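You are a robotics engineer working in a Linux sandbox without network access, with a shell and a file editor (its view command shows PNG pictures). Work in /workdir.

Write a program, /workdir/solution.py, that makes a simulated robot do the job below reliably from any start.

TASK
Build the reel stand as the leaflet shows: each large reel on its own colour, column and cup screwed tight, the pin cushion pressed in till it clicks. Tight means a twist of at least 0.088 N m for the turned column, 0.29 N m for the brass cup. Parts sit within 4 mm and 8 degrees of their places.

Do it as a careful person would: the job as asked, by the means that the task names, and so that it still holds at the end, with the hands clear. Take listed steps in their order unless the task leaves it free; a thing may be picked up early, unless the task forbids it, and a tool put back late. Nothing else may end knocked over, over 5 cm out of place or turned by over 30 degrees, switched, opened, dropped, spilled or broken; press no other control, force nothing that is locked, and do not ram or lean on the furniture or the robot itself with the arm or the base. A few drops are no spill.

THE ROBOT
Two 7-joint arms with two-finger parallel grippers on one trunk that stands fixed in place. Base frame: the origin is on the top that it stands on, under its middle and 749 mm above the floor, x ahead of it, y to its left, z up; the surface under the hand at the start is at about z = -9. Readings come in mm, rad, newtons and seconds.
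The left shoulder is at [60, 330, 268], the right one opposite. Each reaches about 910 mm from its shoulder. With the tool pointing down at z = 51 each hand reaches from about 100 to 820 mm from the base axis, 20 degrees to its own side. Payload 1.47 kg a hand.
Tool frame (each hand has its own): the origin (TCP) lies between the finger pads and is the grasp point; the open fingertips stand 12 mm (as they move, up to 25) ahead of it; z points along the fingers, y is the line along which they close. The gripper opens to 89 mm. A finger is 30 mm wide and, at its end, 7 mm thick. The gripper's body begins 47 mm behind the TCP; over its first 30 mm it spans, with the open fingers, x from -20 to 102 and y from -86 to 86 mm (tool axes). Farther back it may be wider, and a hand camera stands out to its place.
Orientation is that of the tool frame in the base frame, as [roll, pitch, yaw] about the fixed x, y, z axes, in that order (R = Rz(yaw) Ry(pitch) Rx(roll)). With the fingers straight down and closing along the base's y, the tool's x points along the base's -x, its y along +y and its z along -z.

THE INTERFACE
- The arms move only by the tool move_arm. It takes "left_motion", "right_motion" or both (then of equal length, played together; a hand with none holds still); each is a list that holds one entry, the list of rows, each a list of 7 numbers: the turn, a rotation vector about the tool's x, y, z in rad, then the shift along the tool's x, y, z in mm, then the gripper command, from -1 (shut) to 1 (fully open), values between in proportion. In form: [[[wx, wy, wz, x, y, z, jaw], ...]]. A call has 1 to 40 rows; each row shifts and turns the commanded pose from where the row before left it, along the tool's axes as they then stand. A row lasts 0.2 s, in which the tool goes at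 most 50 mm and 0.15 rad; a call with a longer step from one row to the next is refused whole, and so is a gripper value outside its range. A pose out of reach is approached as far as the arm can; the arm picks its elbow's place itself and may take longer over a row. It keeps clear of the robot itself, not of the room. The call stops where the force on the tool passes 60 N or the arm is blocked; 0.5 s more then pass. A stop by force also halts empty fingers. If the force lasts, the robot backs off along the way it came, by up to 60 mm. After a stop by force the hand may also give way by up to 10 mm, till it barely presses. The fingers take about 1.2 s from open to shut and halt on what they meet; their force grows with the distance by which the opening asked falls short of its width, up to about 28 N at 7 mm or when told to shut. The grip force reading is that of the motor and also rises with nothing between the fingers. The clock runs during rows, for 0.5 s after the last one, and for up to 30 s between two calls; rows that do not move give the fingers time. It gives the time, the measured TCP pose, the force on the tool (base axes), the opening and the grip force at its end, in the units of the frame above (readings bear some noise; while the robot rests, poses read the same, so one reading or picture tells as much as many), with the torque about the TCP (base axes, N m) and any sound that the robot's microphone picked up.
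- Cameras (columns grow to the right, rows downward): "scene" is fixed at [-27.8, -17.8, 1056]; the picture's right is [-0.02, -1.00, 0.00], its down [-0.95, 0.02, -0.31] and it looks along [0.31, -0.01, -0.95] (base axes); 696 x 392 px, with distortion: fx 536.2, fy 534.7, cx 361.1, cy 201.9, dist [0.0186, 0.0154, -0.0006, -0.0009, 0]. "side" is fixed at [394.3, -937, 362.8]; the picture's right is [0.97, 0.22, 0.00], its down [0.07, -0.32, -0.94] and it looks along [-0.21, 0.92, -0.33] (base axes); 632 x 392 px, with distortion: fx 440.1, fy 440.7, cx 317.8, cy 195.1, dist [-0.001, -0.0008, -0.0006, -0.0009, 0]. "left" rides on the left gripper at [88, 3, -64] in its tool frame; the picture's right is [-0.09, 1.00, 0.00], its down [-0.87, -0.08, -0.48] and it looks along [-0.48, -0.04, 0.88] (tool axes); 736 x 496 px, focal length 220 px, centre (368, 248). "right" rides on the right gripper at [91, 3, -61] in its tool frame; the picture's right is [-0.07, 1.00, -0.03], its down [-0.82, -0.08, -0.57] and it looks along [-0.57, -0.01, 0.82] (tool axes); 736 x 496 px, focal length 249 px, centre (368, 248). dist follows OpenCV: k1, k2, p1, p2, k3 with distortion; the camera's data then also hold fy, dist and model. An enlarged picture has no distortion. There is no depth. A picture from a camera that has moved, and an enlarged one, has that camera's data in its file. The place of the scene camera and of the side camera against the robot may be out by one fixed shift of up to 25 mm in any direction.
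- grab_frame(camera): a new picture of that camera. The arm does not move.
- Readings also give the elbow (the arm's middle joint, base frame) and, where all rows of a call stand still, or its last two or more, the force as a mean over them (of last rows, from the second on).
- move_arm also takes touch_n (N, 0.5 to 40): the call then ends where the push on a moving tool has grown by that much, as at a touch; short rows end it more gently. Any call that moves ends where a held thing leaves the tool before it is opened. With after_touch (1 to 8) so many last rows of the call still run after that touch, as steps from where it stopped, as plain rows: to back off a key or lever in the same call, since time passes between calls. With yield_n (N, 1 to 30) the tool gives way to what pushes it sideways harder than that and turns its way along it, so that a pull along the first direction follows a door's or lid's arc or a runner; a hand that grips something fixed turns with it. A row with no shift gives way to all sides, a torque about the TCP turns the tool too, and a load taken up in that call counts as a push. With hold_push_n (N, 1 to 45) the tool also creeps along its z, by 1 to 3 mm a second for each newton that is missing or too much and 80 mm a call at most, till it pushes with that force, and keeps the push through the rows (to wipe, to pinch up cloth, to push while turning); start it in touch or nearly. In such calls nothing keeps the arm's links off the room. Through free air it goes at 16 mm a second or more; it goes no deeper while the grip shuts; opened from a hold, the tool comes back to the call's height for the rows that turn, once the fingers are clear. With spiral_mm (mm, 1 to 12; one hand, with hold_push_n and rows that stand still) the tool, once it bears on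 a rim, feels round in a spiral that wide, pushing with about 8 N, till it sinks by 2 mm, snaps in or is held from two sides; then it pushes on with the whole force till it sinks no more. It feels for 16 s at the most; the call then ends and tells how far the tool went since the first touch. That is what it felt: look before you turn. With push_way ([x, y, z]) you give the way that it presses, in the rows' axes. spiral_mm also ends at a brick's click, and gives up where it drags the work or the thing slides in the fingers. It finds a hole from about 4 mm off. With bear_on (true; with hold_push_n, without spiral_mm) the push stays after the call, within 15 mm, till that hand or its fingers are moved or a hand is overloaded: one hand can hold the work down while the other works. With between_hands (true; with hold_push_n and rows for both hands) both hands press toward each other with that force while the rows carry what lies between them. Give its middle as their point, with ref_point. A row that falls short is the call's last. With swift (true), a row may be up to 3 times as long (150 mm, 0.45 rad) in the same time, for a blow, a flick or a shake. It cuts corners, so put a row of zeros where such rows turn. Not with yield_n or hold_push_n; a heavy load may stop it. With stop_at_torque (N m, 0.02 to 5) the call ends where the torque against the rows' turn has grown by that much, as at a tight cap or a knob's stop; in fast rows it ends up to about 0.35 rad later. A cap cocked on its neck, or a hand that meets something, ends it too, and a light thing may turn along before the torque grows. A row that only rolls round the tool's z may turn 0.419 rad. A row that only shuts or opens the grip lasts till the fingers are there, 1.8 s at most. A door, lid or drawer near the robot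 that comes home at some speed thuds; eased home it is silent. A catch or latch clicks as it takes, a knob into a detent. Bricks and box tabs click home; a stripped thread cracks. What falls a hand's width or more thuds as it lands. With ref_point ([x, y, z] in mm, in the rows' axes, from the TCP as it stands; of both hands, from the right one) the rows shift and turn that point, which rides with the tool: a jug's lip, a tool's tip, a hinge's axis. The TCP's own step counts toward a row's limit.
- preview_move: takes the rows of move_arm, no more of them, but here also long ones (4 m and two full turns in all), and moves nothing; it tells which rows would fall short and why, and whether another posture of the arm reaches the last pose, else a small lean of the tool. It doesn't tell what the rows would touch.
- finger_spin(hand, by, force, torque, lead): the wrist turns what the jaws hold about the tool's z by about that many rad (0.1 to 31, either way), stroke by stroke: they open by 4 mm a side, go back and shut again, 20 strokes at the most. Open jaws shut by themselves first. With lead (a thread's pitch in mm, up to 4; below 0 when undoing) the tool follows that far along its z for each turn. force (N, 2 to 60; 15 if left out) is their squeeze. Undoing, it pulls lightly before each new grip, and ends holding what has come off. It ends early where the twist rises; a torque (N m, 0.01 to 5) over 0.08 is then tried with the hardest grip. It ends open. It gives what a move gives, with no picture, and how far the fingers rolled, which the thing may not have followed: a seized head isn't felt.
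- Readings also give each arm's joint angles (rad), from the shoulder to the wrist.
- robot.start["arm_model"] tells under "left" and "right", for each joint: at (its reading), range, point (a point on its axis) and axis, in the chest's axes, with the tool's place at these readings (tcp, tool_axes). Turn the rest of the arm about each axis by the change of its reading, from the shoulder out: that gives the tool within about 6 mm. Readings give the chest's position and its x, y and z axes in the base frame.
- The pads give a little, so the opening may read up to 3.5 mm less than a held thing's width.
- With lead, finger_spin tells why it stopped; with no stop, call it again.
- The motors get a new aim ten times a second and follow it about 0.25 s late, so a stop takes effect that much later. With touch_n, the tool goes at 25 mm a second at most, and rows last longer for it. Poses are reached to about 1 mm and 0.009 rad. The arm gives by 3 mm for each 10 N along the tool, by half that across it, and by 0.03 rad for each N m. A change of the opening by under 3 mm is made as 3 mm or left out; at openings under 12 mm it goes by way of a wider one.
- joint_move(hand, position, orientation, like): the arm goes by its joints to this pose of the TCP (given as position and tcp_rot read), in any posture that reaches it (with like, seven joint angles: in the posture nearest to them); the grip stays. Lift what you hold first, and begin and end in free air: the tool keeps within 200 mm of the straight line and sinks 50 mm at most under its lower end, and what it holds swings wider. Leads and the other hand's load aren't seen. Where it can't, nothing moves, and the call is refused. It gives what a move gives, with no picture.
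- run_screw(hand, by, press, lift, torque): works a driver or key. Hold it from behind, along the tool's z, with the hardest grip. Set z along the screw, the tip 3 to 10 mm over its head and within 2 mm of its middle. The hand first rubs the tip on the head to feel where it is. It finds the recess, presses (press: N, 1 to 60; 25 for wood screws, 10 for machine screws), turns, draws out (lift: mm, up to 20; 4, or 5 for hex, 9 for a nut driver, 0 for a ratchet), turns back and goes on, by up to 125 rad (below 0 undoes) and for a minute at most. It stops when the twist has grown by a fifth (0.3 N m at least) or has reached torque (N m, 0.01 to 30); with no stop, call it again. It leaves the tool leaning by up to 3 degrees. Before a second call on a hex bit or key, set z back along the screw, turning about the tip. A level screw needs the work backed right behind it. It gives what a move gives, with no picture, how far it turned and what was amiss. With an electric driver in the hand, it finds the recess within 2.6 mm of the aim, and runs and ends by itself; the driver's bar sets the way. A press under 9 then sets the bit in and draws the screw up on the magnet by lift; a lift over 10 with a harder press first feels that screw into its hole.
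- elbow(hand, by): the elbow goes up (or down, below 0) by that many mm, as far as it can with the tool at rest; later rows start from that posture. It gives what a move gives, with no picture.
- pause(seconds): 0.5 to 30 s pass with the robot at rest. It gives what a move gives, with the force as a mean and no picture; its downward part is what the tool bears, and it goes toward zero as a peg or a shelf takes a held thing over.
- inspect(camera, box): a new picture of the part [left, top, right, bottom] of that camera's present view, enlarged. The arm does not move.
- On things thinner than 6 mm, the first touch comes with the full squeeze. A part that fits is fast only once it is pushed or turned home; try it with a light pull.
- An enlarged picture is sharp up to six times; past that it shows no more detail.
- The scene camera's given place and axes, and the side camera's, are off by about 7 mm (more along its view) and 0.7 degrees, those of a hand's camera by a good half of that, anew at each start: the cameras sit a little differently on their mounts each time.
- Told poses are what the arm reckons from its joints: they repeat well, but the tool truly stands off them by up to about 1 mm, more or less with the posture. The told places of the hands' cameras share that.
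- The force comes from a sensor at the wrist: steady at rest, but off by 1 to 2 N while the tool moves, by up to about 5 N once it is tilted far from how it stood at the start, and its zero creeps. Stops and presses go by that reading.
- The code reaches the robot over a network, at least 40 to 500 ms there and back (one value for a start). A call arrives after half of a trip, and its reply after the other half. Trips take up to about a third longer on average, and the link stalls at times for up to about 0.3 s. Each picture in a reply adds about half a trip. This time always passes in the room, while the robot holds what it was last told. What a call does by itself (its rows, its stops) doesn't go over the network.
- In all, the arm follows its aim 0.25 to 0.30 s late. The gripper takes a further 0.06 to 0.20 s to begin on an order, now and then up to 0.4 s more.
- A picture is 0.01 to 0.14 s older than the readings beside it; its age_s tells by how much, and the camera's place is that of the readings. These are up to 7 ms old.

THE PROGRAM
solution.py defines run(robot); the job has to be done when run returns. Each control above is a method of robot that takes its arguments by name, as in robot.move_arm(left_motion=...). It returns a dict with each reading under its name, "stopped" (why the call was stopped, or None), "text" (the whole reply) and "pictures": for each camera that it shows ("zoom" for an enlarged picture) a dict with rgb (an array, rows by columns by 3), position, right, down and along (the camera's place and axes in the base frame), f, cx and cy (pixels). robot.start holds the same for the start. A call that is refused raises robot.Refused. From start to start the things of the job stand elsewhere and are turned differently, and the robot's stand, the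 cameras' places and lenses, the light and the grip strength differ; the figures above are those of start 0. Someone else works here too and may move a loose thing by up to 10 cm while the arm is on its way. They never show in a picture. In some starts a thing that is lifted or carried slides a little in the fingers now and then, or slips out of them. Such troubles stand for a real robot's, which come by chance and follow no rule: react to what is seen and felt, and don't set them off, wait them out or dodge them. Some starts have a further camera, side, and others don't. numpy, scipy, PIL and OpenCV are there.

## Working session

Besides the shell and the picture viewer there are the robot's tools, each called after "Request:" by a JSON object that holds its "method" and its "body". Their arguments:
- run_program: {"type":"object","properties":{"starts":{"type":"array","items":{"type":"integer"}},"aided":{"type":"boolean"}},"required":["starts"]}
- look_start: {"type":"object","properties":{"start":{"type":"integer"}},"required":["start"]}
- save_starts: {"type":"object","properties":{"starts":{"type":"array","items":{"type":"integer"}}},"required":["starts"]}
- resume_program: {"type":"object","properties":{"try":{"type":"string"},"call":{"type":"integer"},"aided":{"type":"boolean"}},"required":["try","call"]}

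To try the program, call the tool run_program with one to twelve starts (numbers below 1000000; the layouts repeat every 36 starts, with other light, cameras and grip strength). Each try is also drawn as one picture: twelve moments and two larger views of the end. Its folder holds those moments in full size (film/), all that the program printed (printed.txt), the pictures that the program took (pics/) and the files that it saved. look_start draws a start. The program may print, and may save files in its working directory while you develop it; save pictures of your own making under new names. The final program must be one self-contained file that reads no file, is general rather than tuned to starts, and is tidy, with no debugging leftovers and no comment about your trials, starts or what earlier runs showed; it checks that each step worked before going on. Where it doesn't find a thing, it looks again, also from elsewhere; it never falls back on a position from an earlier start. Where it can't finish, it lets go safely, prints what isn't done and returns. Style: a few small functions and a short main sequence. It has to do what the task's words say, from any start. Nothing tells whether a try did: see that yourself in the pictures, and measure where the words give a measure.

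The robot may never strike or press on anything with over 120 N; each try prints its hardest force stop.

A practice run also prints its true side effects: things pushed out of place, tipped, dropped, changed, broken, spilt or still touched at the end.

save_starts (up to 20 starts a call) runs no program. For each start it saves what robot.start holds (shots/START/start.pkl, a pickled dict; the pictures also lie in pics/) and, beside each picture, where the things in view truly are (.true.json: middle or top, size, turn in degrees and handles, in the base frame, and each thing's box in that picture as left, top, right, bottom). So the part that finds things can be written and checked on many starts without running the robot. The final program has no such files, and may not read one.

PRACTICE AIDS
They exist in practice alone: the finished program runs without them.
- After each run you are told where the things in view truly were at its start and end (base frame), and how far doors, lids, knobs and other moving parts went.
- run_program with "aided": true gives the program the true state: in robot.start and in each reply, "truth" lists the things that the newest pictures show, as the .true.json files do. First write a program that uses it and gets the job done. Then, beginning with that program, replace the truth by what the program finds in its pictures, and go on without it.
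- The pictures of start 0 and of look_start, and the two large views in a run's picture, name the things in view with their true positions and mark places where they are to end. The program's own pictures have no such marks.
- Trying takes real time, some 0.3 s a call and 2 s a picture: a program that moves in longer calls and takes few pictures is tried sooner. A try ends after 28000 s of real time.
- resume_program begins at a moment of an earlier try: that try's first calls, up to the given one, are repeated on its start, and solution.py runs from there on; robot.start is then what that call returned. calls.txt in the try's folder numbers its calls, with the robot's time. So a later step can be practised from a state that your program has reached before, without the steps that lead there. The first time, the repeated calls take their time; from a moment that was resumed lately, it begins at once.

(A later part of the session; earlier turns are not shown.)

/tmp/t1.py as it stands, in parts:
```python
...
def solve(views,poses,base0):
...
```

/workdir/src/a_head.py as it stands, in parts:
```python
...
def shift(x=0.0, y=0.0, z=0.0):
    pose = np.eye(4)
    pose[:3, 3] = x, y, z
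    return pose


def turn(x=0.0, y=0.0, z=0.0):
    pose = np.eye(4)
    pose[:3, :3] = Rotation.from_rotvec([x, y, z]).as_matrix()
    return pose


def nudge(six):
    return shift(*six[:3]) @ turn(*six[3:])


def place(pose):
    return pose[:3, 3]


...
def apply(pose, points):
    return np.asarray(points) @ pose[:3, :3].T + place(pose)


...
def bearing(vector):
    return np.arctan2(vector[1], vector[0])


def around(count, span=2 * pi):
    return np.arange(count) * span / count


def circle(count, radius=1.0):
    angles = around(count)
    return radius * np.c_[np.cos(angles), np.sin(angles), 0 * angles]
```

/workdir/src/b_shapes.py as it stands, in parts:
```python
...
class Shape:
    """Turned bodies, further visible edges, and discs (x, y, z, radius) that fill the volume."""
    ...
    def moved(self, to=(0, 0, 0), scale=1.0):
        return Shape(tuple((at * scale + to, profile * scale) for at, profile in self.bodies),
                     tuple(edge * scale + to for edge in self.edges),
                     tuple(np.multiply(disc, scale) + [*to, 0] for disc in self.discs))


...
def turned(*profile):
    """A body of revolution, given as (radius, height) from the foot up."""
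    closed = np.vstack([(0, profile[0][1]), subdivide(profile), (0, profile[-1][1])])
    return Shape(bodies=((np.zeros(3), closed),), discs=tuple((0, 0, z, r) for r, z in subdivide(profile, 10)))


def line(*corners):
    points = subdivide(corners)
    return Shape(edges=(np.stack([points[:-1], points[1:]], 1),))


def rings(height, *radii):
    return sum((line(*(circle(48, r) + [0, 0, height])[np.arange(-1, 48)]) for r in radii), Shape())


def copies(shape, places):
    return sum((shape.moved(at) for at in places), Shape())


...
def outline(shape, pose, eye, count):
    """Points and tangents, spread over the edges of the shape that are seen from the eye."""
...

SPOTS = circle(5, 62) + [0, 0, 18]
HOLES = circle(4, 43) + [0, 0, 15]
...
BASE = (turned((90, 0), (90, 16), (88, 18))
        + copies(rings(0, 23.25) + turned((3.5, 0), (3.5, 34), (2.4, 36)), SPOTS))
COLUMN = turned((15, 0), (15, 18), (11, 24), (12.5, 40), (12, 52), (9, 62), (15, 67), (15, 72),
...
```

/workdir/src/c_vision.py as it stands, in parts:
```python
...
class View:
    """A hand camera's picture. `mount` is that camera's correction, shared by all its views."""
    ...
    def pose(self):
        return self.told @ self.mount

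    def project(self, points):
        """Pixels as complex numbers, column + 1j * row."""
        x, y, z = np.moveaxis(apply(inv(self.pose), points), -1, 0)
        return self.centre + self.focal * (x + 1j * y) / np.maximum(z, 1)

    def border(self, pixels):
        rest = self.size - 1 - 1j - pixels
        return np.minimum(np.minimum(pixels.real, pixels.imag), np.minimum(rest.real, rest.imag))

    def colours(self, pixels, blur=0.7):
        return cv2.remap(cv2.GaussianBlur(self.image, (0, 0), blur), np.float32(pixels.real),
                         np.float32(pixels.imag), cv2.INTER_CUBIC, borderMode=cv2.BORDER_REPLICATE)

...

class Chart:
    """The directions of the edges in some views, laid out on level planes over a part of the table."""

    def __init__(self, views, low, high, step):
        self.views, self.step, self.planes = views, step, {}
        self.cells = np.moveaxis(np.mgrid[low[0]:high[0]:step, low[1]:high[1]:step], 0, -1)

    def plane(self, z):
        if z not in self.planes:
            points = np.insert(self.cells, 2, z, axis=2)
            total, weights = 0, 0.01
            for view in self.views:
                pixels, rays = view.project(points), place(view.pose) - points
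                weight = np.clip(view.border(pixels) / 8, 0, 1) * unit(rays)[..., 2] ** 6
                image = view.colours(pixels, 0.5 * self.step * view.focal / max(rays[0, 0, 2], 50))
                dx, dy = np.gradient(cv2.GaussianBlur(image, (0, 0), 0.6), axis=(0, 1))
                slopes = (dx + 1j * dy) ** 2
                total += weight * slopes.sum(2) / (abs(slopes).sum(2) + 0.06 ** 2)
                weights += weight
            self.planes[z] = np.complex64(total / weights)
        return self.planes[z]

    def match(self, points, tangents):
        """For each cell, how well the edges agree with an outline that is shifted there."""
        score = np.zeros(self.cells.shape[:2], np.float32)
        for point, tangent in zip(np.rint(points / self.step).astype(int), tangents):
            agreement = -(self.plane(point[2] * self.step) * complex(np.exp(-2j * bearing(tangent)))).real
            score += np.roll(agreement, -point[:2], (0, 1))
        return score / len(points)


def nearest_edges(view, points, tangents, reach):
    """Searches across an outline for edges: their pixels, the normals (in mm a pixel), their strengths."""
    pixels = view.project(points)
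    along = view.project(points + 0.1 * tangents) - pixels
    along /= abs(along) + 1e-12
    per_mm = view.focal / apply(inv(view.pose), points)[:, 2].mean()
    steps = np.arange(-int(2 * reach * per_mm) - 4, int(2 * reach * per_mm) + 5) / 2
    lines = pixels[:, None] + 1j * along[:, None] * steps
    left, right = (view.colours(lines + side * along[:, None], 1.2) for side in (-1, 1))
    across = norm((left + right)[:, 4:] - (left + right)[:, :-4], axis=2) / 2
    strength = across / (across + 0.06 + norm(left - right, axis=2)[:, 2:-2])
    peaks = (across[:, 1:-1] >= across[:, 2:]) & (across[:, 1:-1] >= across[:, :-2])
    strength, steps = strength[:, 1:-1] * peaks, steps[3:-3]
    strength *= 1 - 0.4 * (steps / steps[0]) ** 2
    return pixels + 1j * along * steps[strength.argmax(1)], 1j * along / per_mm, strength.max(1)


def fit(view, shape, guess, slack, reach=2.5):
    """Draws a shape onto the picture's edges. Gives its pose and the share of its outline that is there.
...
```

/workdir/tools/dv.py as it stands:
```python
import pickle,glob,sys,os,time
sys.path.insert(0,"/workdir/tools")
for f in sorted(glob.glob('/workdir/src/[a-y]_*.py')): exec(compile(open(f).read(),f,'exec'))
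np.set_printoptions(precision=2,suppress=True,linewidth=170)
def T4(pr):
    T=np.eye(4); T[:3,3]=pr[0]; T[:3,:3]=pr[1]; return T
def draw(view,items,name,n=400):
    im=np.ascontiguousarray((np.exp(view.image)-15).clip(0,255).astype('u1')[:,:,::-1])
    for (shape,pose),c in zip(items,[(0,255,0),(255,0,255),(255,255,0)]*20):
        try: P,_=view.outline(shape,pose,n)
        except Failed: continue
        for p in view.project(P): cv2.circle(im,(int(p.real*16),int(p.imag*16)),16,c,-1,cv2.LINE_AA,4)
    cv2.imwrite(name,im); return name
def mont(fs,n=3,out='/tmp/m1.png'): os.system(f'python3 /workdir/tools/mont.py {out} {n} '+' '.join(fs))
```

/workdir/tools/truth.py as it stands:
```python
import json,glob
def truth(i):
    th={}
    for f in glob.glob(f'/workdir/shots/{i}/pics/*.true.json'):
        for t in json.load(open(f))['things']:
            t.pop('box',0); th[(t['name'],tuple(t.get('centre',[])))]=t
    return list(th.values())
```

```bash
cd /workdir; sed -i 's/rings(0, 23.25)/rings(0.3, 22.5)/; s/circle(5, 62)/circle(5, 60)/' src/b_shapes.py; cat > /tmp/t3.py <<'E'
__name__='x'; import sys; sys.modules['x']=sys.modules['__main__']
exec(open('/tmp/t1.py').read())
from scipy.optimize import minimize
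D=pickle.load(open('/workdir/runs/014_start111/data.pkl','rb'))
B=shift(309,-6,-9)@turn(z=np.radians(-183)); M={}
for h in('left','right'):
    V=[View(p,np.eye(4)) for p in D['cal'] if p['hand']==h]
    x,B1,e=solve(V,[fit(v,BASE,B,np.array([9,9,9,.03,.03,.1]),8)[0] for v in V],B); M[h]=nudge(x[:6]); print(x[10],place(B1),e)
S=1.005; Z=-9.4
def reel(r,t,a,h,l,i,o): return turned((r,0),(r,a),(t,a),(t,h-a),(r,h-a),(r,h))+rings(h,r,l,i,o)
def pin(r,c,h,l): return turned((c,0),(r,h),(r,l-h),(c,l))
def block(a,b,z,d,r,c,h,l,o): return line((-a,-b,z),(a,-b,z),(a,b,z),(-a,b,z),(-a,-b,z))+copies(turned((r,z),(r,l-h),(c,l))+rings(l,c),[[d*k,0,0] for k in(-1.5,-.5,.5,1.5)])
def pairs(v): return list(zip(v[::2],np.maximum.accumulate(v[1::2])))
K={'red':(shift(467,-102,Z),reel,[17,16,3,44,14.5,5.8,4.8]),
'small':(shift(333,-155,Z),reel,[12.5,12,3,30,10.7,5.8,4.8]),
'tier':(shift(229,-303,Z)@turn(z=-.07),lambda R,t,h,H,o,d,a,b:turned((R,0),(R,t-1.5),(R-1.5,t),(h,t),(h,H-1),(h-1,H))+rings(H,o)+copies(rings(0,a,b),circle(4,d)+[0,0,t]),[61,15,14,28,4.5,43,4,7]),
'cup':(shift(462,180,Z),lambda a,b,c,d,e,R,H,i:turned((a,0),(a,b),(c,d),(c+2,e),(R,e),(R,H))+rings(H,R,i),[12,3,9.5,11,19,22,31,13.2]),
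'cushion':(shift(472,-378,Z),lambda *v:turned((12.5,0),(12.5,8),*pairs(v)),[18,11,21.5,16,21.5,21,18,26,12,29,5,30]),
'block':(shift(297.5,310,Z)@turn(z=np.arctan2(102,37)),block,[70,20,20,36,3.5,2.4,2,49,4]),
'column':(shift(406,-183,Z+15)@turn(z=np.radians(260))@turn(y=pi/2)@shift(z=-55),lambda R,a,*v:turned((R,0),(R,a),*pairs(v[:-4]),(R,v[-4]),(R,v[-3]),(v[-2],v[-3]),(v[-2],v[-1]-2),(2.5,v[-1]))+rings(v[-3],R),[15,18,11,25,12.5,40,12,50,9,62,67,72,4,110])}
fs=[]
for n in sys.argv[1:] or K:
    P0,fn,v0=K[n]
    V=[View(p,M[p['hand']]) for p in D['part'] if p['name']==n or n=='block' and p['name']=='pin']
    def score(x,G):
        sh=fn(*x[3:]).moved(scale=S); P=shift(*x[:2])@shift(*place(P0))@turn(z=x[2]/50)@shift(*-place(P0))@P0; tot=0
        for v,g in zip(V,G):
            p,t=v.outline(sh,P,500); px=v.project(p); d=v.project(p+.1*t)-px; d/=abs(d)+1e-12
            e=cv2.remap(g,np.float32(px.real)[None],np.float32(px.imag)[None],1)[0]; tot+=np.mean(((e[:,0]+1j*e[:,1])*d.conj()**2).real)
        score.last=sh,P
        return tot/len(V)
    x=np.r_[0,0,0,v0].astype(float)
    for blur,st in((5,.8),(4,.5),(3,.3),(2,.15),(1.5,.08)):
        G=[]
        for v in V:
            gy,gx=np.gradient(cv2.GaussianBlur(v.image,(0,0),1.),axis=(0,1)); g=((gx+1j*gy)**2).sum(2); g=g/(abs(g)+.03**2); G.append(cv2.GaussianBlur(np.dstack([g.real,g.imag]).astype('f4'),(0,0),blur))
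        best=score(x,G)
        for it in range(3):
            for i in range(len(x)):
                for d in(st,-st):
                    y=x.copy(); y[i]+=d; c=score(y,G)
                    if c<best-2e-4: best,x=c,y; break
    score(x,G); print(n,round(best,2),x[:3],x[3:])
    fs+=[draw(V[i],[score.last],f'/tmp/{n}{i}.png') for i in((0,3) if n!='block' else (0,7))]
mont(fs,4)
E
time python3 /tmp/t3.py
```

```text
0.007693988864055127 [309.08  -5.43  -9.53] 0.3067970930732966
0.006265879035307585 [309.    -5.61  -9.56] 0.2633631934994593
red -0.68 [ 0.15 -0.08  0.  ] [17.   16.15  3.58 43.85 14.43  5.88  5.91]
small -0.45 [-0.14  0.43  2.9 ] [12.57 12.07  3.95 30.15 10.62  5.57  5.6 ]
tier -0.79 [0.5  0.45 0.08] [60.7  15.15 13.85 27.95  4.35 44.02  3.55  3.65]
cup -0.72 [-0.35  0.15 -1.6 ] [10.85  2.12  8.85 10.2  19.   22.   30.   13.35]
cushion -0.61 [ 0.   -0.3  -2.55] [19.52  8.65 21.42 14.02 21.2  20.65 18.   26.   13.46 29.    5.   30.  ]
block -0.66 [ 0.   -0.22  0.65] [70.   20.07 19.85 36.    3.35  2.55  2.38 49.    4.  ]
column -0.7 [0.08 0.52 0.  ] [ 14.65  15.8   11.72  24.85  12.    41.6   12.3   52.25  10.45  62.8   68.1   72.8    3.7  110.4 ]
real	0m19.118s
user	0m19.186s
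sys	0m0.192s
```

View /tmp/m1.png

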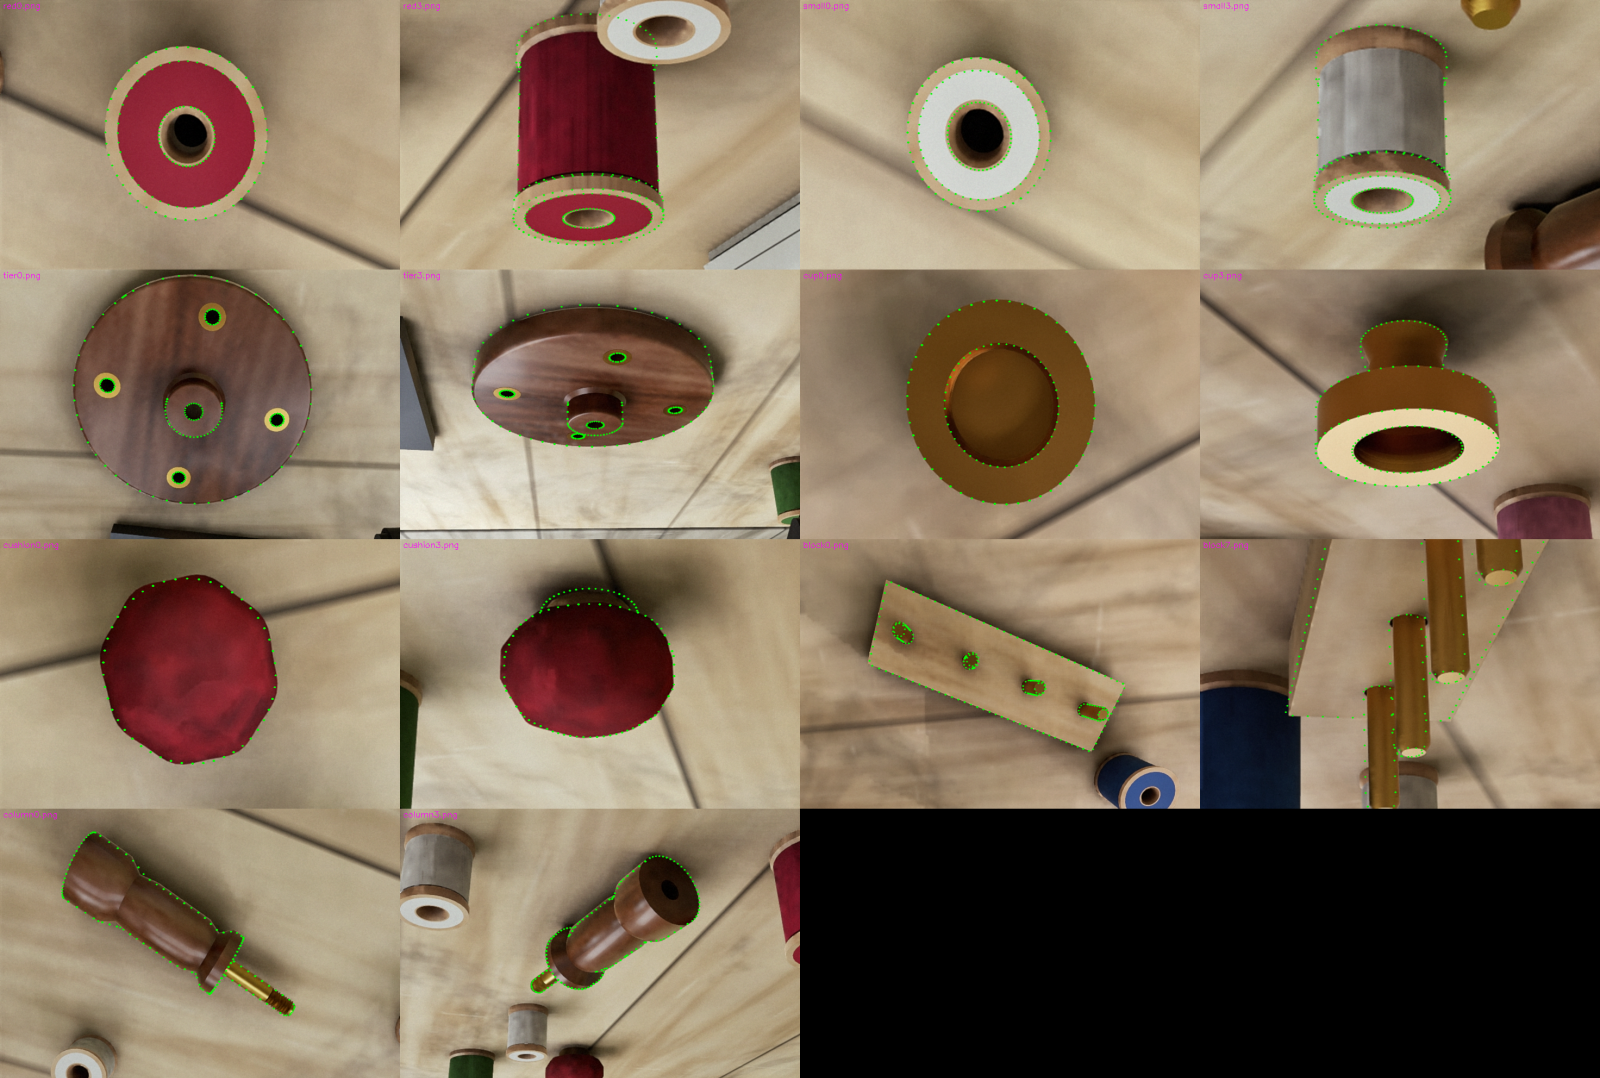

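```bash
cd /workdir; python3 - <<'E'
s=open('src/b_shapes.py').read()
s=s[:s.index('SPOTS =')]+'''def reel(radius, height, label, bore):
    thread = 0.95 * radius
    return (turned((radius, 0), (radius, 3.5), (thread, 3.5), (thread, height - 3.5),
                   (radius, height - 3.5), (radius, height))
            + rings(0, radius, label, bore) + rings(3.5, thread)
            + rings(height, radius, label, bore) + rings(height - 3.5, thread))


SPOTS = circle(5, 60) + [0, 0, 18]
HOLES = circle(4, 44) + [0, 0, 15]
SLOTS = np.array([[x, 0, 5] for x in (-54, -18, 18, 54)])
BASE = (turned((90, 0), (90, 16), (88, 18))
        + copies(rings(0.3, 22.5) + turned((3.5, 0), (3.5, 34), (2.4, 36)), SPOTS))
COLUMN = (turned((15, 0), (15, 16), (11.5, 25), (12.3, 46), (11.8, 54), (10.3, 63), (15, 68), (15, 72),
                 (3.8, 72), (3.8, 108), (2.5, 110)) + rings(0, 15, 4) + rings(72, 15))
LARGE = reel(17, 44, 14.45, 5.9)
SMALL = reel(12.5, 30, 10.6, 5.55)
TIER = (turned((61, 0), (61, 13.5), (59.5, 15), (14, 15), (14, 27), (13, 28)) + rings(28, 4.35)
        + copies(rings(0, 3.7, 6.8), HOLES))
CUP = turned((11, 0), (11, 2), (8.8, 10), (11, 19), (22, 19), (22, 30)) + rings(30, 22, 13.3) + rings(0, 11, 4)
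PIN = turned((2.5, 0), (3.4, 2.4), (3.4, 41.6), (2.5, 44)) + rings(0, 2.5) + rings(44, 2.5)
CUSHION = (turned((12.5, 0), (12.5, 8), (19, 9), (21.5, 14), (21.3, 20.5), (18, 26), (13, 29), (5, 30))
           + rings(0, 12.5))
BLOCK = (line((-70, -20, 20), (70, -20, 20), (70, 20, 20), (-70, 20, 20), (-70, -20, 20))
         + Shape(discs=tuple((x, y, 20, 9) for x in range(-63, 64, 9) for y in (-12, 0, 12))))

'''
open('src/b_shapes.py','w').write(s)
E
cat >> src/c_vision.py <<'E'

def search(chart, shape, rests, eye=None):
    """Tries each resting pose in every cell. Gives each cell's best score and the pose that had it."""
    scores = []
    for rest in rests:
        points, tangents = outline(shape, rest, (0.1, 0, 3000) if eye is None else eye, 120)
        level = abs(tangents[:, 2]) < 0.4
        scores.append(chart.match(points[level], tangents[level]))
    return np.max(scores, 0), np.argmax(scores, 0)

E
cat > /tmp/t4.py <<'E'
__name__='x'; import sys; sys.modules['x']=sys.modules['__main__']
exec(open('/tmp/t1.py').read())
def peaks(ch,sc,n,r=15):
    sc=sc.copy(); out=[]
    for k in range(n):
        i=np.unravel_index(sc.argmax(),sc.shape); out.append((ch.cells[i],sc[i],i)); sc[norm(ch.cells-ch.cells[i],axis=2)<r]=-1
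    return out
for r in sorted(glob.glob('/workdir/runs/013*'))[int(sys.argv[1])::4]:
    D=pickle.load(open(r+'/data.pkl','rb')); T=list(D['truth'].values())
    t=[t for t in T if 'base' in t['name']][0]; s=t['size'][0]/180
    B=shift(*t['centre'][:2],t['foot_top_z'][0])@turn(z=np.radians(t['yaw']-90))
    M={h:np.eye(4) for h in('left','right')}
    SV=[View(p,M[p['hand']]) for p in D['survey']]
    t0=time.time()
    ch=Chart(SV,(0,-500),(600,500),3.)
    res=[(peaks(ch,search(ch,(rings(18,90)+copies(rings(0,22.5),SPOTS)).moved(scale=k),[shift(z=-5)@turn(z=a) for a in around(18,2*pi/5)])[0],2,100),k) for k in(.9,.94,.98,1.02,1.06,1.1)]
    pk,k=max(res,key=lambda a:a[0][0][1]); print(r[-3:],'base',pk[0][0]-place(B)[:2],'%.2f %.2f'%(pk[0][1],pk[1][1]),k,round(s,2),round(time.time()-t0,1))
    for h in M:
        V=[View(p,np.eye(4)) for p in D['cal'] if p['hand']==h]; P=[]
        for v in V:
            c=inv(v.pose)@fit(v,BASE.moved(scale=s),B,np.array([9,9,9,.03,.03,.1]),8)[0]; c[:3,3]/=s; P.append(v.pose@c)
        x,B1,e=solve(V,P,B); M[h][:]=nudge(x[:6])
    ch=Chart(SV,(-60,-680),(680,680),1.25); Z=shift(z=B1[2,3])
    for n,sh,rests,key in(('large',LARGE,[Z],'large'),('small',SMALL,[Z],'small'),('tier',TIER,[Z@turn(z=a) for a in around(30,pi/2)],'tier'),('cup',CUP,[Z],'cup'),('cush',CUSHION,[Z],'cush'),
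          ('col',COLUMN,[Z@turn(z=a)@shift(-55*s,0,15*s)@turn(y=pi/2) for a in around(90)],'column'),('block',BLOCK+copies(rings(44,3.2),SLOTS),[Z@turn(z=a) for a in around(90,pi)],'brass pin')):
        t0=time.time(); sc,ix=search(ch,sh.moved(scale=s),rests); o=[]
        for c,v,i in peaks(ch,sc,dict(large=7,small=7).get(n,4),25 if n not in('col','block') else 60):
            nt=min(T,key=lambda t:norm(c-t['centre'][:2])); d=norm(c-nt['centre'][:2])
            o.append('%.2f:'%v+(('OK' if key in nt['name'] else nt['name'][:7])+'%.0f'%d if d<(25 if 'base' not in nt['name'] and 'tier' not in nt['name'] else 90) else '(%d,%d)'%tuple(c)))
        print('   ',n,' '.join(o),'t%.1f'%(time.time()-t0))
E
python3 /tmp/t4.py 0 > /tmp/o0 & python3 /tmp/t4.py 2 > /tmp/o1; wait; cat /tmp/o0 /tmp/o1
```

```text
108 base [ 3. -2.] 0.75 0.19 1.06 1.07 1.0
    large 0.90:OK2 0.82:OK2 0.78:OK1 0.77:OK2 0.73:OK2 0.50:(408,-453) 0.39:(656,-621) t0.8
    small 0.68:OK1 0.67:OK1 0.62:OK1 0.60:OK2 0.53:large b3 0.49:(403,-462) 0.41:large g3 t2.2
    tier 0.72:OK1 0.24:small w3 0.22:large g3 0.21:large b2 t5.1
    cup 0.82:(403,-461) 0.49:large g4 0.48:large b7 0.46:(130,226) t0.1
    cush 0.79:reel st67 0.73:reel st62 0.71:(402,-465) 0.71:reel st66 t0.1
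    col 0.65:OK1 0.55:(141,321) 0.53:(142,-328) 0.49:(455,-611) t5.1
    block 0.72:OK19 0.41:(-46,-410) 0.39:(455,507) 0.39:(640,-538) t7.2
112 base [ 1. -3.] 0.73 0.25 0.98 1.02 1.0
    large 0.77:OK0 0.72:OK1 0.70:OK1 0.68:OK1 0.65:OK1 0.40:(182,505) 0.37:(362,313) t1.5
    small 0.63:OK1 0.58:OK2 0.58:OK0 0.58:OK1 0.49:upper t1 0.47:large g2 0.42:(242,283) t1.4
    tier 0.69:OK2 0.21:large y21 0.21:large g4 0.20:(241,283) t4.5
    cup 0.88:(242,282) 0.58:(361,318) 0.48:reel st60 0.46:large g4 t0.1
    cush 0.86:(358,317) 0.78:reel st61 0.68:reel st61 0.67:reel st60 t0.1
    col 0.68:OK1 0.56:(141,322) 0.53:(258,378) 0.50:(138,-322) t6.1
    block 0.75:OK17 0.41:(452,-555) 0.41:(446,62) 0.39:turned 12 t6.5
116 base [ 7. -2.] 0.62 0.21 1.02 0.98 1.0
    large 0.68:OK2 0.67:OK1 0.60:OK0 0.59:OK0 0.52:OK1 0.48:(458,222) 0.43:(272,-376) t1.4
    small 0.68:OK2 0.66:OK0 0.63:OK1 0.61:OK0 0.57:(458,225) 0.49:large b5 0.46:upper t2 t1.3
    tier 0.76:OK2 0.24:large g6 0.21:reel st39 0.20:(67,320) t4.6
    cup 0.81:(460,222) 0.65:(271,-375) 0.53:reel st61 0.52:large b0 t0.1
    cush 0.85:reel st59 0.85:(265,-375) 0.83:reel st60 0.74:reel st59 t0.1
    col 0.53:OK2 0.49:(280,-591) 0.48:(607,-555) 0.47:(141,-323) t5.2
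    block 0.75:OK16 0.44:(595,-523) 0.43:(456,-538) 0.42:(380,548) t6.5
110 base [ 1. -4.] 0.73 0.24 0.98 0.97 1.0
    large 0.67:OK4 0.62:OK1 0.61:OK1 0.50:OK1 0.46:(452,-47) 0.45:(193,592) 0.44:OK1 t1.6
    small 0.61:OK2 0.58:OK1 0.56:OK0 0.55:(452,-47) 0.50:OK1 0.47:upper t0 0.42:large b3 t1.5
    tier 0.69:OK2 0.26:large g12 0.21:(452,-48) 0.21:large g16 t4.6
    cup 0.88:(452,-48) 0.48:reel st58 0.47:reel st58 0.46:reel st56 t0.1
    cush 0.84:reel st58 0.83:reel st59 0.78:reel st58 0.77:(173,278) t0.1
    col 0.63:OK1 0.49:(495,-475) 0.47:(200,-473) 0.47:(140,317) t5.5
    block 0.68:OK17 0.43:(483,-443) 0.42:(571,-542) 0.42:(400,286) t7.0
114 base [1. 2.] 0.65 0.23 1.02 1.02 0.9
    large 0.78:OK1 0.71:OK1 0.69:OK0 0.65:OK0 0.64:OK0 0.47:(396,190) 0.36:small w4 t1.4
    small 0.82:OK1 0.80:OK1 0.60:OK1 0.57:OK1 0.55:(391,190) 0.47:large b4 0.42:large g4 t1.4
    tier 0.66:OK1 0.25:small w1 0.22:small w1 0.20:reel st38 t3.6
    cup 0.82:(391,188) 0.53:reel st62 0.52:large b5 0.51:reel st63 t0.1
    cush 0.86:(458,93) 0.77:reel st63 0.75:reel st61 0.75:reel st62 t0.1
    col 0.56:OK1 0.52:(138,322) 0.51:(141,-322) 0.49:(195,-593) t5.7
    block 0.71:OK17 0.46:(171,325) 0.44:(456,510) 0.41:(415,-177) t6.6
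118 base [4. 1.] 0.80 0.21 0.98 0.96 0.9
    large 0.79:OK1 0.79:OK1 0.77:OK1 0.67:OK1 0.62:OK1 0.50:(480,286) 0.34:small w3 t1.3
    small 0.71:OK1 0.70:OK1 0.65:OK0 0.64:(483,287) 0.58:OK0 0.54:large g7 0.53:upper t1 t1.3
    tier 0.70:OK1 0.26:large g5 0.22:small w1 0.21:(485,287) t3.9
    cup 0.85:(483,288) 0.57:large g4 0.51:reel st60 0.50:reel st59 t0.1
    cush 0.74:reel st58 0.71:reel st57 0.70:(116,-1) 0.68:reel st58 t0.1
    col 0.52:(141,-317) 0.51:OK1 0.49:(140,326) 0.48:(458,-561) t5.2
    block 0.81:OK16 0.45:(183,161) 0.44:(471,-582) 0.43:(358,578) t7.1
```

```bash
cd /workdir; python3 - <<'E'
s=open('/tmp/t4.py').read()
s=s.replace("            o.append('%.2f:'%v+","""            P=shift(*c)@rests[ix[i]]; m=np.r_[c,20]
            vs=sorted([w for w in SV if w.border(w.project(m))>15],key=lambda w:norm(place(w.pose)-m))[:3]
            try: q=[fit(w,sh.moved(scale=s),P,np.array([3,3,3,.05,.01,.05]))[1] for w in vs]
            except Failed: q=[0]
            o.append('%.2f/%.2f:'%(v,np.mean(q or [0]))+""")
s=s.replace("BLOCK+copies(rings(44,3.2),SLOTS)","BLOCK+copies(turned((3.4,15),(3.4,42),(2.5,44)),SLOTS)")
s=s[:s.index("    t0=time.time()\n    ch=Chart(SV,(0")]+"    print(r)\n"+s[s.index("    for h in M:"):]
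open('/tmp/t5.py','w').write(s)
E
python3 /tmp/t5.py 1 > /tmp/o0 & python3 /tmp/t5.py 2 > /tmp/o1; wait; cat /tmp/o0 /tmp/o1 | sed 's/0\././g'
```

```text
/workdir/runs/013_start109
    large .77/.65:OK1 .75/.56:OK1 .74/.78:OK1 .68/.64:OK1 .65/.53:OK1 .41/.33:(371,285) .30/.20:small w5 t2.8
    small .69/.50:OK1 .65/.46:OK0 .63/.46:OK1 .60/.49:OK1 .46/.38:(368,285) .39/.24:upper t1 .38/.29:large r6 t2.8
    tier .66/.58:OK1 .22/.12:small w1 .20/.15:reel st38 .20/.18:(370,286) t5.7
    cup .85/.86:(370,286) .47/.53:reel st63 .45/.34:reel st56 .40/.30:(282,271) t.8
    cush .80/.88:reel st59 .79/.73:reel st61 .73/.85:(278,268) .72/.74:reel st60 t.8
    col .60/.64:OK1 .53/.26:(623,-508) .48/.23:(413,-558) .48/.27:(616,-587) t6.2
    block .74/.99:OK18 .59/.45:(631,-498) .53/.28:(617,-637) .51/.22:(625,-561) t5.7
/workdir/runs/013_start113
    large .76/.64:OK1 .75/.81:OK2 .72/.57:OK1 .67/.73:OK0 .62/.71:OK1 .47/.37:(456,318) .44/.34:small w3 t2.9
    small .83/.66:OK1 .67/.45:OK2 .63/.53:OK1 .62/.57:(461,320) .61/.50:OK0 .61/.30:large r2 .43/.35:large g6 t2.7
    tier .70/.66:OK1 .27/.15:large r3 .26/.13:small w1 .21/.13:(462,318) t5.4
    cup .81/.97:(461,320) .50/.54:reel st63 .48/.31:(416,-43) .47/.36:reel st61 t.8
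    cush .83/.96:(415,-41) .78/.70:reel st62 .74/.90:reel st59 .73/.94:reel st60 t1.7
    col .51/.70:OK1 .51/.20:(182,-568) .49/.22:(138,320) .49/.28:(610,-597) t4.8
    block .74/.97:OK17 .46/.32:(601,-558) .44/.31:(465,-550) .42/.33:(328,-545) t5.5
/workdir/runs/013_start117
    large .67/.77:OK2 .65/.50:OK2 .63/.39:OK3 .63/.76:OK1 .62/.51:OK1 .41/.42:(312,-337) .33/.32:(392,92) t3.4
    small .68/.61:OK1 .66/.60:OK1 .64/.55:OK2 .55/.52:OK0 .52/.45:upper t1 .47/.38:large b3 .43/.35:(306,-342) t2.1
    tier .71/.88:OK1 .22/.22:reel st38 .19/.11:small w1 .18/.13:small w1 t5.4
    cup .74/.83:(306,-340) .50/.52:reel st62 .49/.48:(393,96) .49/.49:reel st58 t.7
    cush .77/.95:(392,96) .73/.93:reel st56 .70/.77:reel st59 .61/.93:reel st58 t.9
    col .61/.33:OK14 .50/.28:(138,323) .47/.21:(512,-575) .46/.24:(532,515) t5.5
    block .69/.91:OK16 .47/.35:(451,596) .45/.31:(498,-543) .45/.37:(315,591) t5.5
/workdir/runs/013_start110
    large .67/.42:OK4 .62/.73:OK1 .61/.72:OK1 .50/.77:OK1 .46/.35:(452,-47) .45/.24:(193,592) .44/.56:OK1 t2.5
    small .61/.49:OK2 .58/.62:OK1 .56/.48:OK0 .55/.53:(452,-47) .50/.55:OK1 .47/.52:upper t0 .42/.35:large b3 t2.7
    tier .69/.88:OK2 .26/.22:large g12 .21/.23:(452,-48) .21/.13:large g16 t4.6
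    cup .88/.94:(452,-48) .48/.64:reel st58 .47/.59:reel st58 .46/.53:reel st56 t.8
    cush .84/.98:reel st58 .83/1.00:reel st59 .78/.89:reel st58 .77/.78:(173,278) t.9
    col .63/.74:OK1 .49/.29:(495,-475) .47/.31:(200,-473) .47/.23:(140,317) t6.6
    block .72/.94:OK17 .43/.37:(485,-493) .42/.29:(571,-541) .42/.34:(345,-493) t6.5
/workdir/runs/013_start114
    large .78/.65:OK1 .71/.64:OK1 .69/.36:OK0 .65/.60:OK0 .64/.57:OK0 .47/.35:(396,190) .36/.28:small w4 t2.7
    small .82/.64:OK1 .80/.65:OK1 .60/.40:OK1 .57/.36:OK1 .55/.55:(391,190) .47/.33:large b4 .42/.36:large g4 t2.8
    tier .66/.48:OK1 .25/.10:small w1 .22/.12:small w1 .20/.20:reel st38 t4.8
    cup .82/.90:(391,188) .53/.47:reel st62 .52/.37:large b5 .51/.54:reel st63 t.9
    cush .86/.96:(458,93) .77/.76:reel st63 .75/.82:reel st61 .75/.88:reel st62 t1.1
    col .56/.59:OK1 .52/.23:(138,322) .51/.18:(141,-322) .49/.19:(195,-593) t5.6
    block .77/.96:OK17 .46/.30:(171,323) .43/.30:(456,510) .42/.34:(415,-173) t5.8
/workdir/runs/013_start118
    large .79/.75:OK1 .79/.83:OK1 .77/.84:OK1 .67/.65:OK1 .62/.55:OK1 .50/.37:(480,286) .34/.24:small w3 t2.7
    small .71/.61:OK1 .70/.70:OK1 .65/.47:OK0 .64/.58:(483,287) .58/.58:OK0 .54/.37:large g7 .53/.39:upper t1 t2.8
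    tier .70/.72:OK1 .26/.19:large g5 .22/.18:small w1 .21/.15:(485,287) t4.9
    cup .85/.93:(483,288) .57/.43:large g4 .51/.65:reel st60 .50/.47:reel st59 t.7
    cush .74/.89:reel st58 .71/1.00:reel st57 .70/.95:(116,-1) .68/.82:reel st58 t1.0
    col .52/.17:(141,-317) .51/.69:OK1 .49/.29:(140,326) .48/.25:(458,-561) t5.7
    block .81/.95:OK16 .45/.38:(183,161) .45/.33:(476,-532) .43/.32:(606,-596) t5.9
```

```bash
cd /workdir; python3 - <<'E'
s=open('src/c_vision.py').read()
a=s.index("        score = np.zeros(self.cells"); b=s.index("def nearest_edges")
s=s[:a]+'''        wanted = -np.exp(-2j * bearing(tangents.T))
        wanted -= 0.8 * wanted.mean()  # grain that runs all one way earns little
        score = np.zeros(self.cells.shape[:2], np.float32)
        for point, way in zip(np.rint(points / self.step).astype(int), wanted):
            score += np.roll((self.plane(point[2] * self.step) * complex(way)).real, -point[:2], (0, 1))
        return score / abs(wanted).sum()


'''+s[b:]
s=s.replace("abs(tangents[:, 2]) < 0.4","abs(tangents[:, 2]) < 0.65")
open('src/c_vision.py','w').write(s)
s=open('/tmp/t5.py').read()
s=s.replace("        t0=time.time(); sc,ix","        if n not in('col','block'): continue\n        t0=time.time(); sc,ix").replace("    print(r)\n","")
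open('/tmp/t6.py','w').write(s)
E
(python3 /tmp/t6.py 0; python3 /tmp/t6.py 1) > /tmp/o0 & (python3 /tmp/t6.py 2;python3 /tmp/t6.py 3) > /tmp/o1; wait; cat /tmp/o0 /tmp/o1 | sed 's/0\././g' | sort -s -k1,1
```

```text
    block .73/.98:OK18 .38/.27:(636,-537) .37/.31:(351,-675) .37/.26:(503,-527) t5.3
    block .78/.98:OK18 .37/.32:(538,-496) .37/.30:(452,-543) .34/.31:(267,-520) t4.8
    block .70/.90:OK17 .48/.34:(595,-523) .46/.38:(597,623) .45/.31:(456,-538) t4.9
    block .70/.99:OK18 .50/.32:(541,-538) .44/.48:(616,-647) .44/.34:(403,-525) t5.0
    block .71/.97:OK17 .50/.33:(601,-556) .48/.31:(465,-550) .44/.31:(328,-542) t4.6
    block .67/.91:OK16 .50/.35:(451,596) .49/.31:(498,-543) .48/.37:(315,590) t4.7
    block .69/.94:OK17 .47/.34:(483,-443) .46/.34:(345,-493) .38/.32:(208,-492) t5.3
    block .75/.96:OK17 .41/.28:(477,-578) .40/.31:(550,555) .38/.30:(456,511) t5.3
    block .77/.95:OK16 .49/.33:(476,-531) .48/.32:(606,-596) .44/.32:(340,-518) t4.8
    block .79/.95:OK17 .47/.31:(572,-621) .44/.34:(598,576) .44/.32:(462,562) t4.8
    block .81/.83:OK17 .45/.35:(513,497) .44/.35:(375,492) .42/.35:(400,-646) t4.7
    block .76/.97:OK17 .48/.33:(520,-622) .46/.34:(385,568) .46/.34:(521,567) t4.4
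    col .50/.65:OK1 .44/.26:(618,-630) .42/.22:(136,322) .40/.19:(455,-611) t8.1
    col .61/.72:OK1 .41/.24:(138,322) .38/.26:(547,-477) .38/.24:(138,-323) t8.2
    col .50/.61:OK0 .42/.25:(317,-596) .42/.22:(612,-563) .38/.21:(181,-611) t7.3
    col .55/.64:OK1 .51/.20:(548,-581) .44/.24:(623,-510) .39/.28:(621,-578) t7.4
    col .54/.29:(611,-598) .49/.70:OK1 .43/.20:(182,-576) .40/.16:(476,-590) t6.8
    col .57/.36:OK8 .46/.23:(581,-582) .44/.28:(138,325) .41/.27:(482,-586) t5.9
    col .57/.74:OK1 .40/.24:large g12 .40/.26:(565,-485) .38/.28:(141,321) t8.2
    col .50/.59:OK1 .48/.19:(621,-632) .44/.19:(195,-601) .43/.21:(137,315) t7.3
    col .49/.19:(617,-588) .47/.37:OK3 .44/.14:(552,-581) .40/.21:(487,-565) t8.0
    col .59/.63:OK1 .45/.18:(288,-628) .41/.22:(138,327) .41/.23:(560,-612) t7.5
    col .56/.61:OK1 .38/.00:(-5,38) .36/.25:(478,-606) .36/.21:(436,457) t6.8
    col .46/.20:(600,-613) .45/.53:OK1 .43/.23:(136,331) .40/.24:(532,-603) t6.2
```

```bash
cd /workdir; python3 - <<'E'
s=open('/tmp/t6.py').read()
s=s.replace("sorted(glob.glob('/workdir/runs/013*'))[int(sys.argv[1])::4]","['/workdir/runs/013_start'+a for a in sys.argv[1:]]").replace("not in('col','block'): cont","!='col': cont").replace(".get(n,4)",".get(n,2)")
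s=s.replace("            o.append(","""            for w in vs[:2]:
                f=draw(w,[(sh.moved(scale=s),P),(sh.moved(scale=s),fit(w,sh.moved(scale=s),P,np.array([3,3,3,.05,.01,.05]))[0])],f'/tmp/q{len(fs)}.png',50); u=w.project(m); cv2.imwrite(f,cv2.resize(cv2.getRectSubPix(cv2.imread(f),(200,200),(u.real,u.imag)),None,fx=2,fy=2)); fs.append(f)
            o.append(""").replace("def peaks","fs=[]\ndef peaks")+"mont(fs,4)"
open('/tmp/t7.py','w').write(s)
E
python3 /tmp/t7.py 117 111
```

```text
    col 0.57/0.36:OK8 0.46/0.23:(581,-582) t6.2
    col 0.59/0.63:OK1 0.45/0.18:(288,-628) t6.4
```

View /tmp/m1.png

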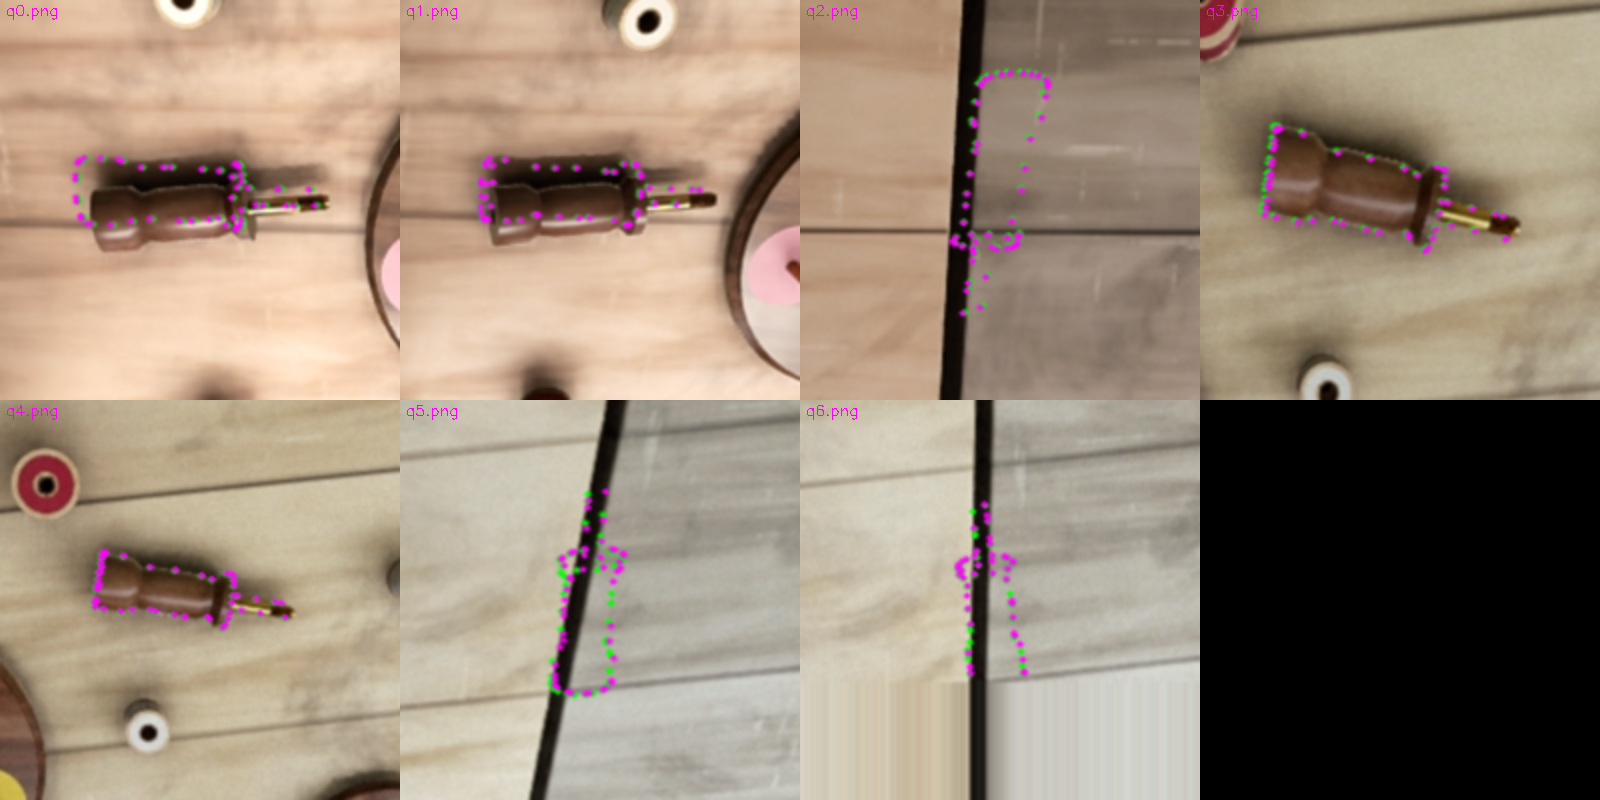

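```bash
cd /workdir; python3 - <<'E'
s=open('src/c_vision.py').read()
a=s.index("                image = view.colours(pixels, 0.5"); b=s.index("                weights += weight")
s=s[:a]+'''                image = view.colours(pixels, 0.4 * self.step * view.focal / max(rays[0, 0, 2], 50))
                total += weight * edge_field(image)
'''+s[b:]
s=s.replace('''class Chart:''','''def edge_field(image):
    """Sharp edges as complex numbers of twice their normal's angle; soft shading is left out."""
    dx, dy = np.gradient(cv2.GaussianBlur(image, (0, 0), 0.5), axis=(0, 1))
    slopes = ((dx + 1j * dy) ** 2).sum(2)
    steep = np.sqrt(abs(slopes))
    sharp = np.maximum(steep - 0.85 * cv2.GaussianBlur(steep, (0, 0), 2.5), 0)
    return slopes / (abs(slopes) + 1e-9) * sharp / (sharp + 0.04)


class Chart:''')
open('src/c_vision.py','w').write(s)
E
(python3 /tmp/t6.py 0; python3 /tmp/t6.py 1) | grep col > /tmp/o0 & (python3 /tmp/t5.py 2|grep -v -e work -e cush -e tier;python3 /tmp/t6.py 3|grep col) > /tmp/o1; wait; cat /tmp/o0 /tmp/o1 | sed 's/0\././g' | sort -s -k1,1
```

```text
    block .58/.94:OK17 .40/.34:(483,-443) .37/.32:(348,-492) .34/.26:(535,-395) t4.4
    block .58/.96:OK17 .32/.28:(391,-522) .32/.30:(482,-580) .32/.31:(336,-570) t4.3
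    block .64/.95:OK16 .40/.33:(476,-532) .39/.32:(606,-595) .35/.32:(338,-518) t4.2
    col .36/.64:OK2 .35/.19:(618,-625) .32/.17:(455,-610) .31/.24:(533,-582) t6.8
    col .39/.72:OK1 .29/.25:(618,-448) .29/.32:brass p20 .27/.22:(95,618) t6.6
    col .37/.59:OK2 .33/.22:(607,-555) .33/.25:(473,-570) .31/.30:(531,-493) t5.7
    col .39/.64:OK1 .39/.23:(547,-583) .36/.26:(623,-508) .32/.29:(618,-590) t5.9
    col .38/.25:(610,-600) .32/.22:(182,-567) .32/.70:OK1 .32/.26:(575,546) t6.3
    col .37/.72:OK1 .35/.31:(581,-585) .32/.28:(422,-590) .31/.30:(578,-506) t5.8
    col .37/.73:OK0 .34/.28:(562,-455) .29/.34:(543,-525) .29/.24:(495,-480) t4.6
    col .34/.58:OK1 .32/.19:(195,-593) .32/.17:(621,-631) .30/.18:(487,-622) t4.9
    col .38/.23:(655,-592) .36/.72:OK1 .32/.14:(552,-581) .31/.24:(415,-536) t4.5
    col .38/.63:OK1 .34/.18:(288,-628) .32/.22:(558,-603) .32/.24:(643,-523) t6.6
    col .41/.60:OK1 .33/.25:(478,-605) .31/.00:(-2,40) .30/.29:(573,461) t5.8
    col .37/.56:OK1 .35/.25:(600,-613) .33/.23:(437,-613) .31/.24:(532,-613) t6.1
    cup .70/.94:(452,-48) .31/.64:reel st58 .31/.58:reel st58 .29/.53:reel st56 t.7
    cup .65/.89:(392,188) .37/.47:reel st62 .34/.54:reel st64 .33/.37:reel st60 t.7
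    cup .68/.93:(483,288) .37/.43:large g4 .37/.65:reel st59 .36/.39:reel st57 t.6
    large .44/.42:OK4 .44/.73:OK1 .44/.72:OK1 .33/.66:OK2 .32/.24:(193,592) .31/.56:OK1 .27/.35:(455,-47) t2.1
    large .42/.65:OK1 .41/.64:OK1 .41/.57:OK0 .36/.63:OK1 .36/.30:OK3 .28/.35:(396,190) .23/.28:small w4 t2.3
    large .61/.75:OK1 .59/.83:OK1 .51/.82:OK0 .43/.65:OK1 .39/.55:OK1 .30/.36:(478,287) .18/.27:upper t4 t2.2
    small .46/.50:OK1 .38/.62:OK1 .32/.48:OK0 .32/.53:(452,-47) .29/.55:OK1 .26/.52:upper t0 .24/.35:large b5 t2.4
    small .62/.64:OK1 .57/.65:OK1 .39/.40:OK1 .39/.34:OK1 .37/.55:(391,190) .26/.33:large b4 .25/.28:large r1 t2.3
    small .50/.61:OK1 .45/.47:OK0 .44/.64:OK1 .42/.59:OK2 .36/.53:(483,286) .30/.38:large g7 .27/.37:upper t1 t2.3
```

```bash
cd /workdir; cat > /tmp/ld.py <<'E'
__name__='x'; import sys; sys.modules['x']=sys.modules['__main__']
exec(open('/tmp/t1.py').read())
def load(r):
    D=pickle.load(open(r+'/data.pkl','rb')); T=list(D['truth'].values())
    t=[t for t in T if 'base' in t['name']][0]; s=t['size'][0]/180
    B=shift(*t['centre'][:2],t['foot_top_z'][0])@turn(z=np.radians(t['yaw']-90))
    M={h:np.eye(4) for h in('left','right')}
    SV=[View(p,M[p['hand']]) for p in D['survey']]
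    for h in M:
        V=[View(p,np.eye(4)) for p in D['cal'] if p['hand']==h]; P=[]
        for v in V:
            c=inv(v.pose)@fit(v,BASE.moved(scale=s),B,np.array([9,9,9,.03,.03,.1]),8)[0]; c[:3,3]/=s; P.append(v.pose@c)
        x,B1,e=solve(V,P,B); M[h][:]=nudge(x[:6])
    return D,T,SV,B1,s
E
cat > /tmp/t8.py <<'E'
exec(open('/tmp/ld.py').read())
fs=[]
for r in sorted(glob.glob('/workdir/runs/013*')):
    D,T,SV,B,s=load(r)
    ch=Chart(SV,(380,-620),(800,620),3.); best=[]
    for lean in(.45,.5,.55):
      for w in(200,205,210,215):
        a,b=200*np.sin(lean),200*np.cos(lean)
        sh=line((a,-w,b),(0,-w,2),(0,w,2),(a,w,b)); rests=[shift(z=B[2,3])@turn(z=y) for y in np.arange(-.2,.2,.02)]
        for R in rests:
            sc=ch.match(*outline(sh,R,(0,0,3000),40)); i=np.unravel_index(sc.argmax(),sc.shape); best.append((sc[i],lean,w,ch.cells[i],R))
    v,lean,w,c,R=max(best,key=lambda a:a[0]); print(r[-3:],round(float(v),2),lean,w,c,round(bearing(R[:,0]),2),'base',place(B),'in leaflet frame',apply(inv(shift(*c)@R),place(B)),round(s,2))
    if r[-3:] in('109','114'):
        P=shift(*c)@R@turn(y=lean); Z,Y=np.mgrid[320:-20:-.5,240:-240:-.5]
        for k in(2,6):
            im=np.exp(SV[k].colours(SV[k].project(apply(P,np.dstack([0*Y,Y,Z])))))-15; fs.append(f'/tmp/f{len(fs)}.png'); cv2.imwrite(fs[-1],im[:,:,::-1].clip(0,255))
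mont(fs,2)
E
python3 /tmp/t8.py 2>&1 | grep -v WARN
```

```text
108 0.52 0.55 215 [524.   4.] -0.12 base [265.99  66.71  -8.29] in leaflet frame [-263.66   31.37    0.  ] 1.07
109 0.6 0.5 205 [464. -62.] -0.08 base [261.62  63.67  -1.81] in leaflet frame [-211.77  109.1     0.  ] 0.99
110 0.61 0.5 215 [512.  58.] 0.02 base [377.27 119.24  -1.64] in leaflet frame [-133.48   63.92    0.  ] 0.97
111 0.56 0.5 205 [557.  -2.] 0.08 base [308.92  -5.58  -9.5 ] in leaflet frame [-247.57   16.26    0.  ] 1.01
112 0.56 0.5 205 [470. 118.] -0.08 base [181.8  132.89  -4.78] in leaflet frame [-288.47   -8.19    0.  ] 1.02
113 0.57 0.5 205 [515. -26.] -0.04 base [284.29  55.4   -3.02] in leaflet frame [-233.78   72.11    0.  ] 0.99
114 0.67 0.55 210 [551.  61.] -0.02 base [302.11  23.65  -6.83] in leaflet frame [-248.09  -42.32    0.  ] 1.02
115 0.68 0.5 200 [ 560. -176.] 0.02 base [ 313.78 -105.89   -0.65] in leaflet frame [-244.77   75.02    0.  ] 0.99
116 0.53 0.5 200 [560.   1.] 0.08 base [308.48 -29.46  -1.33] in leaflet frame [-253.15  -10.26    0.  ] 0.98
117 0.55 0.5 200 [506.  -5.] -0.0 base [258.04  39.03  -2.87] in leaflet frame [-247.96   44.03    0.  ] 0.95
118 0.57 0.5 215 [557.  55.] -0.1 base [314.59  68.85  -3.99] in leaflet frame [-242.59  -10.42    0.  ] 0.96
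119 0.59 0.5 200 [554. -17.] 0.02 base [303.09  24.14 -10.26] in leaflet frame [-250.04   46.15    0.  ] 0.95
```

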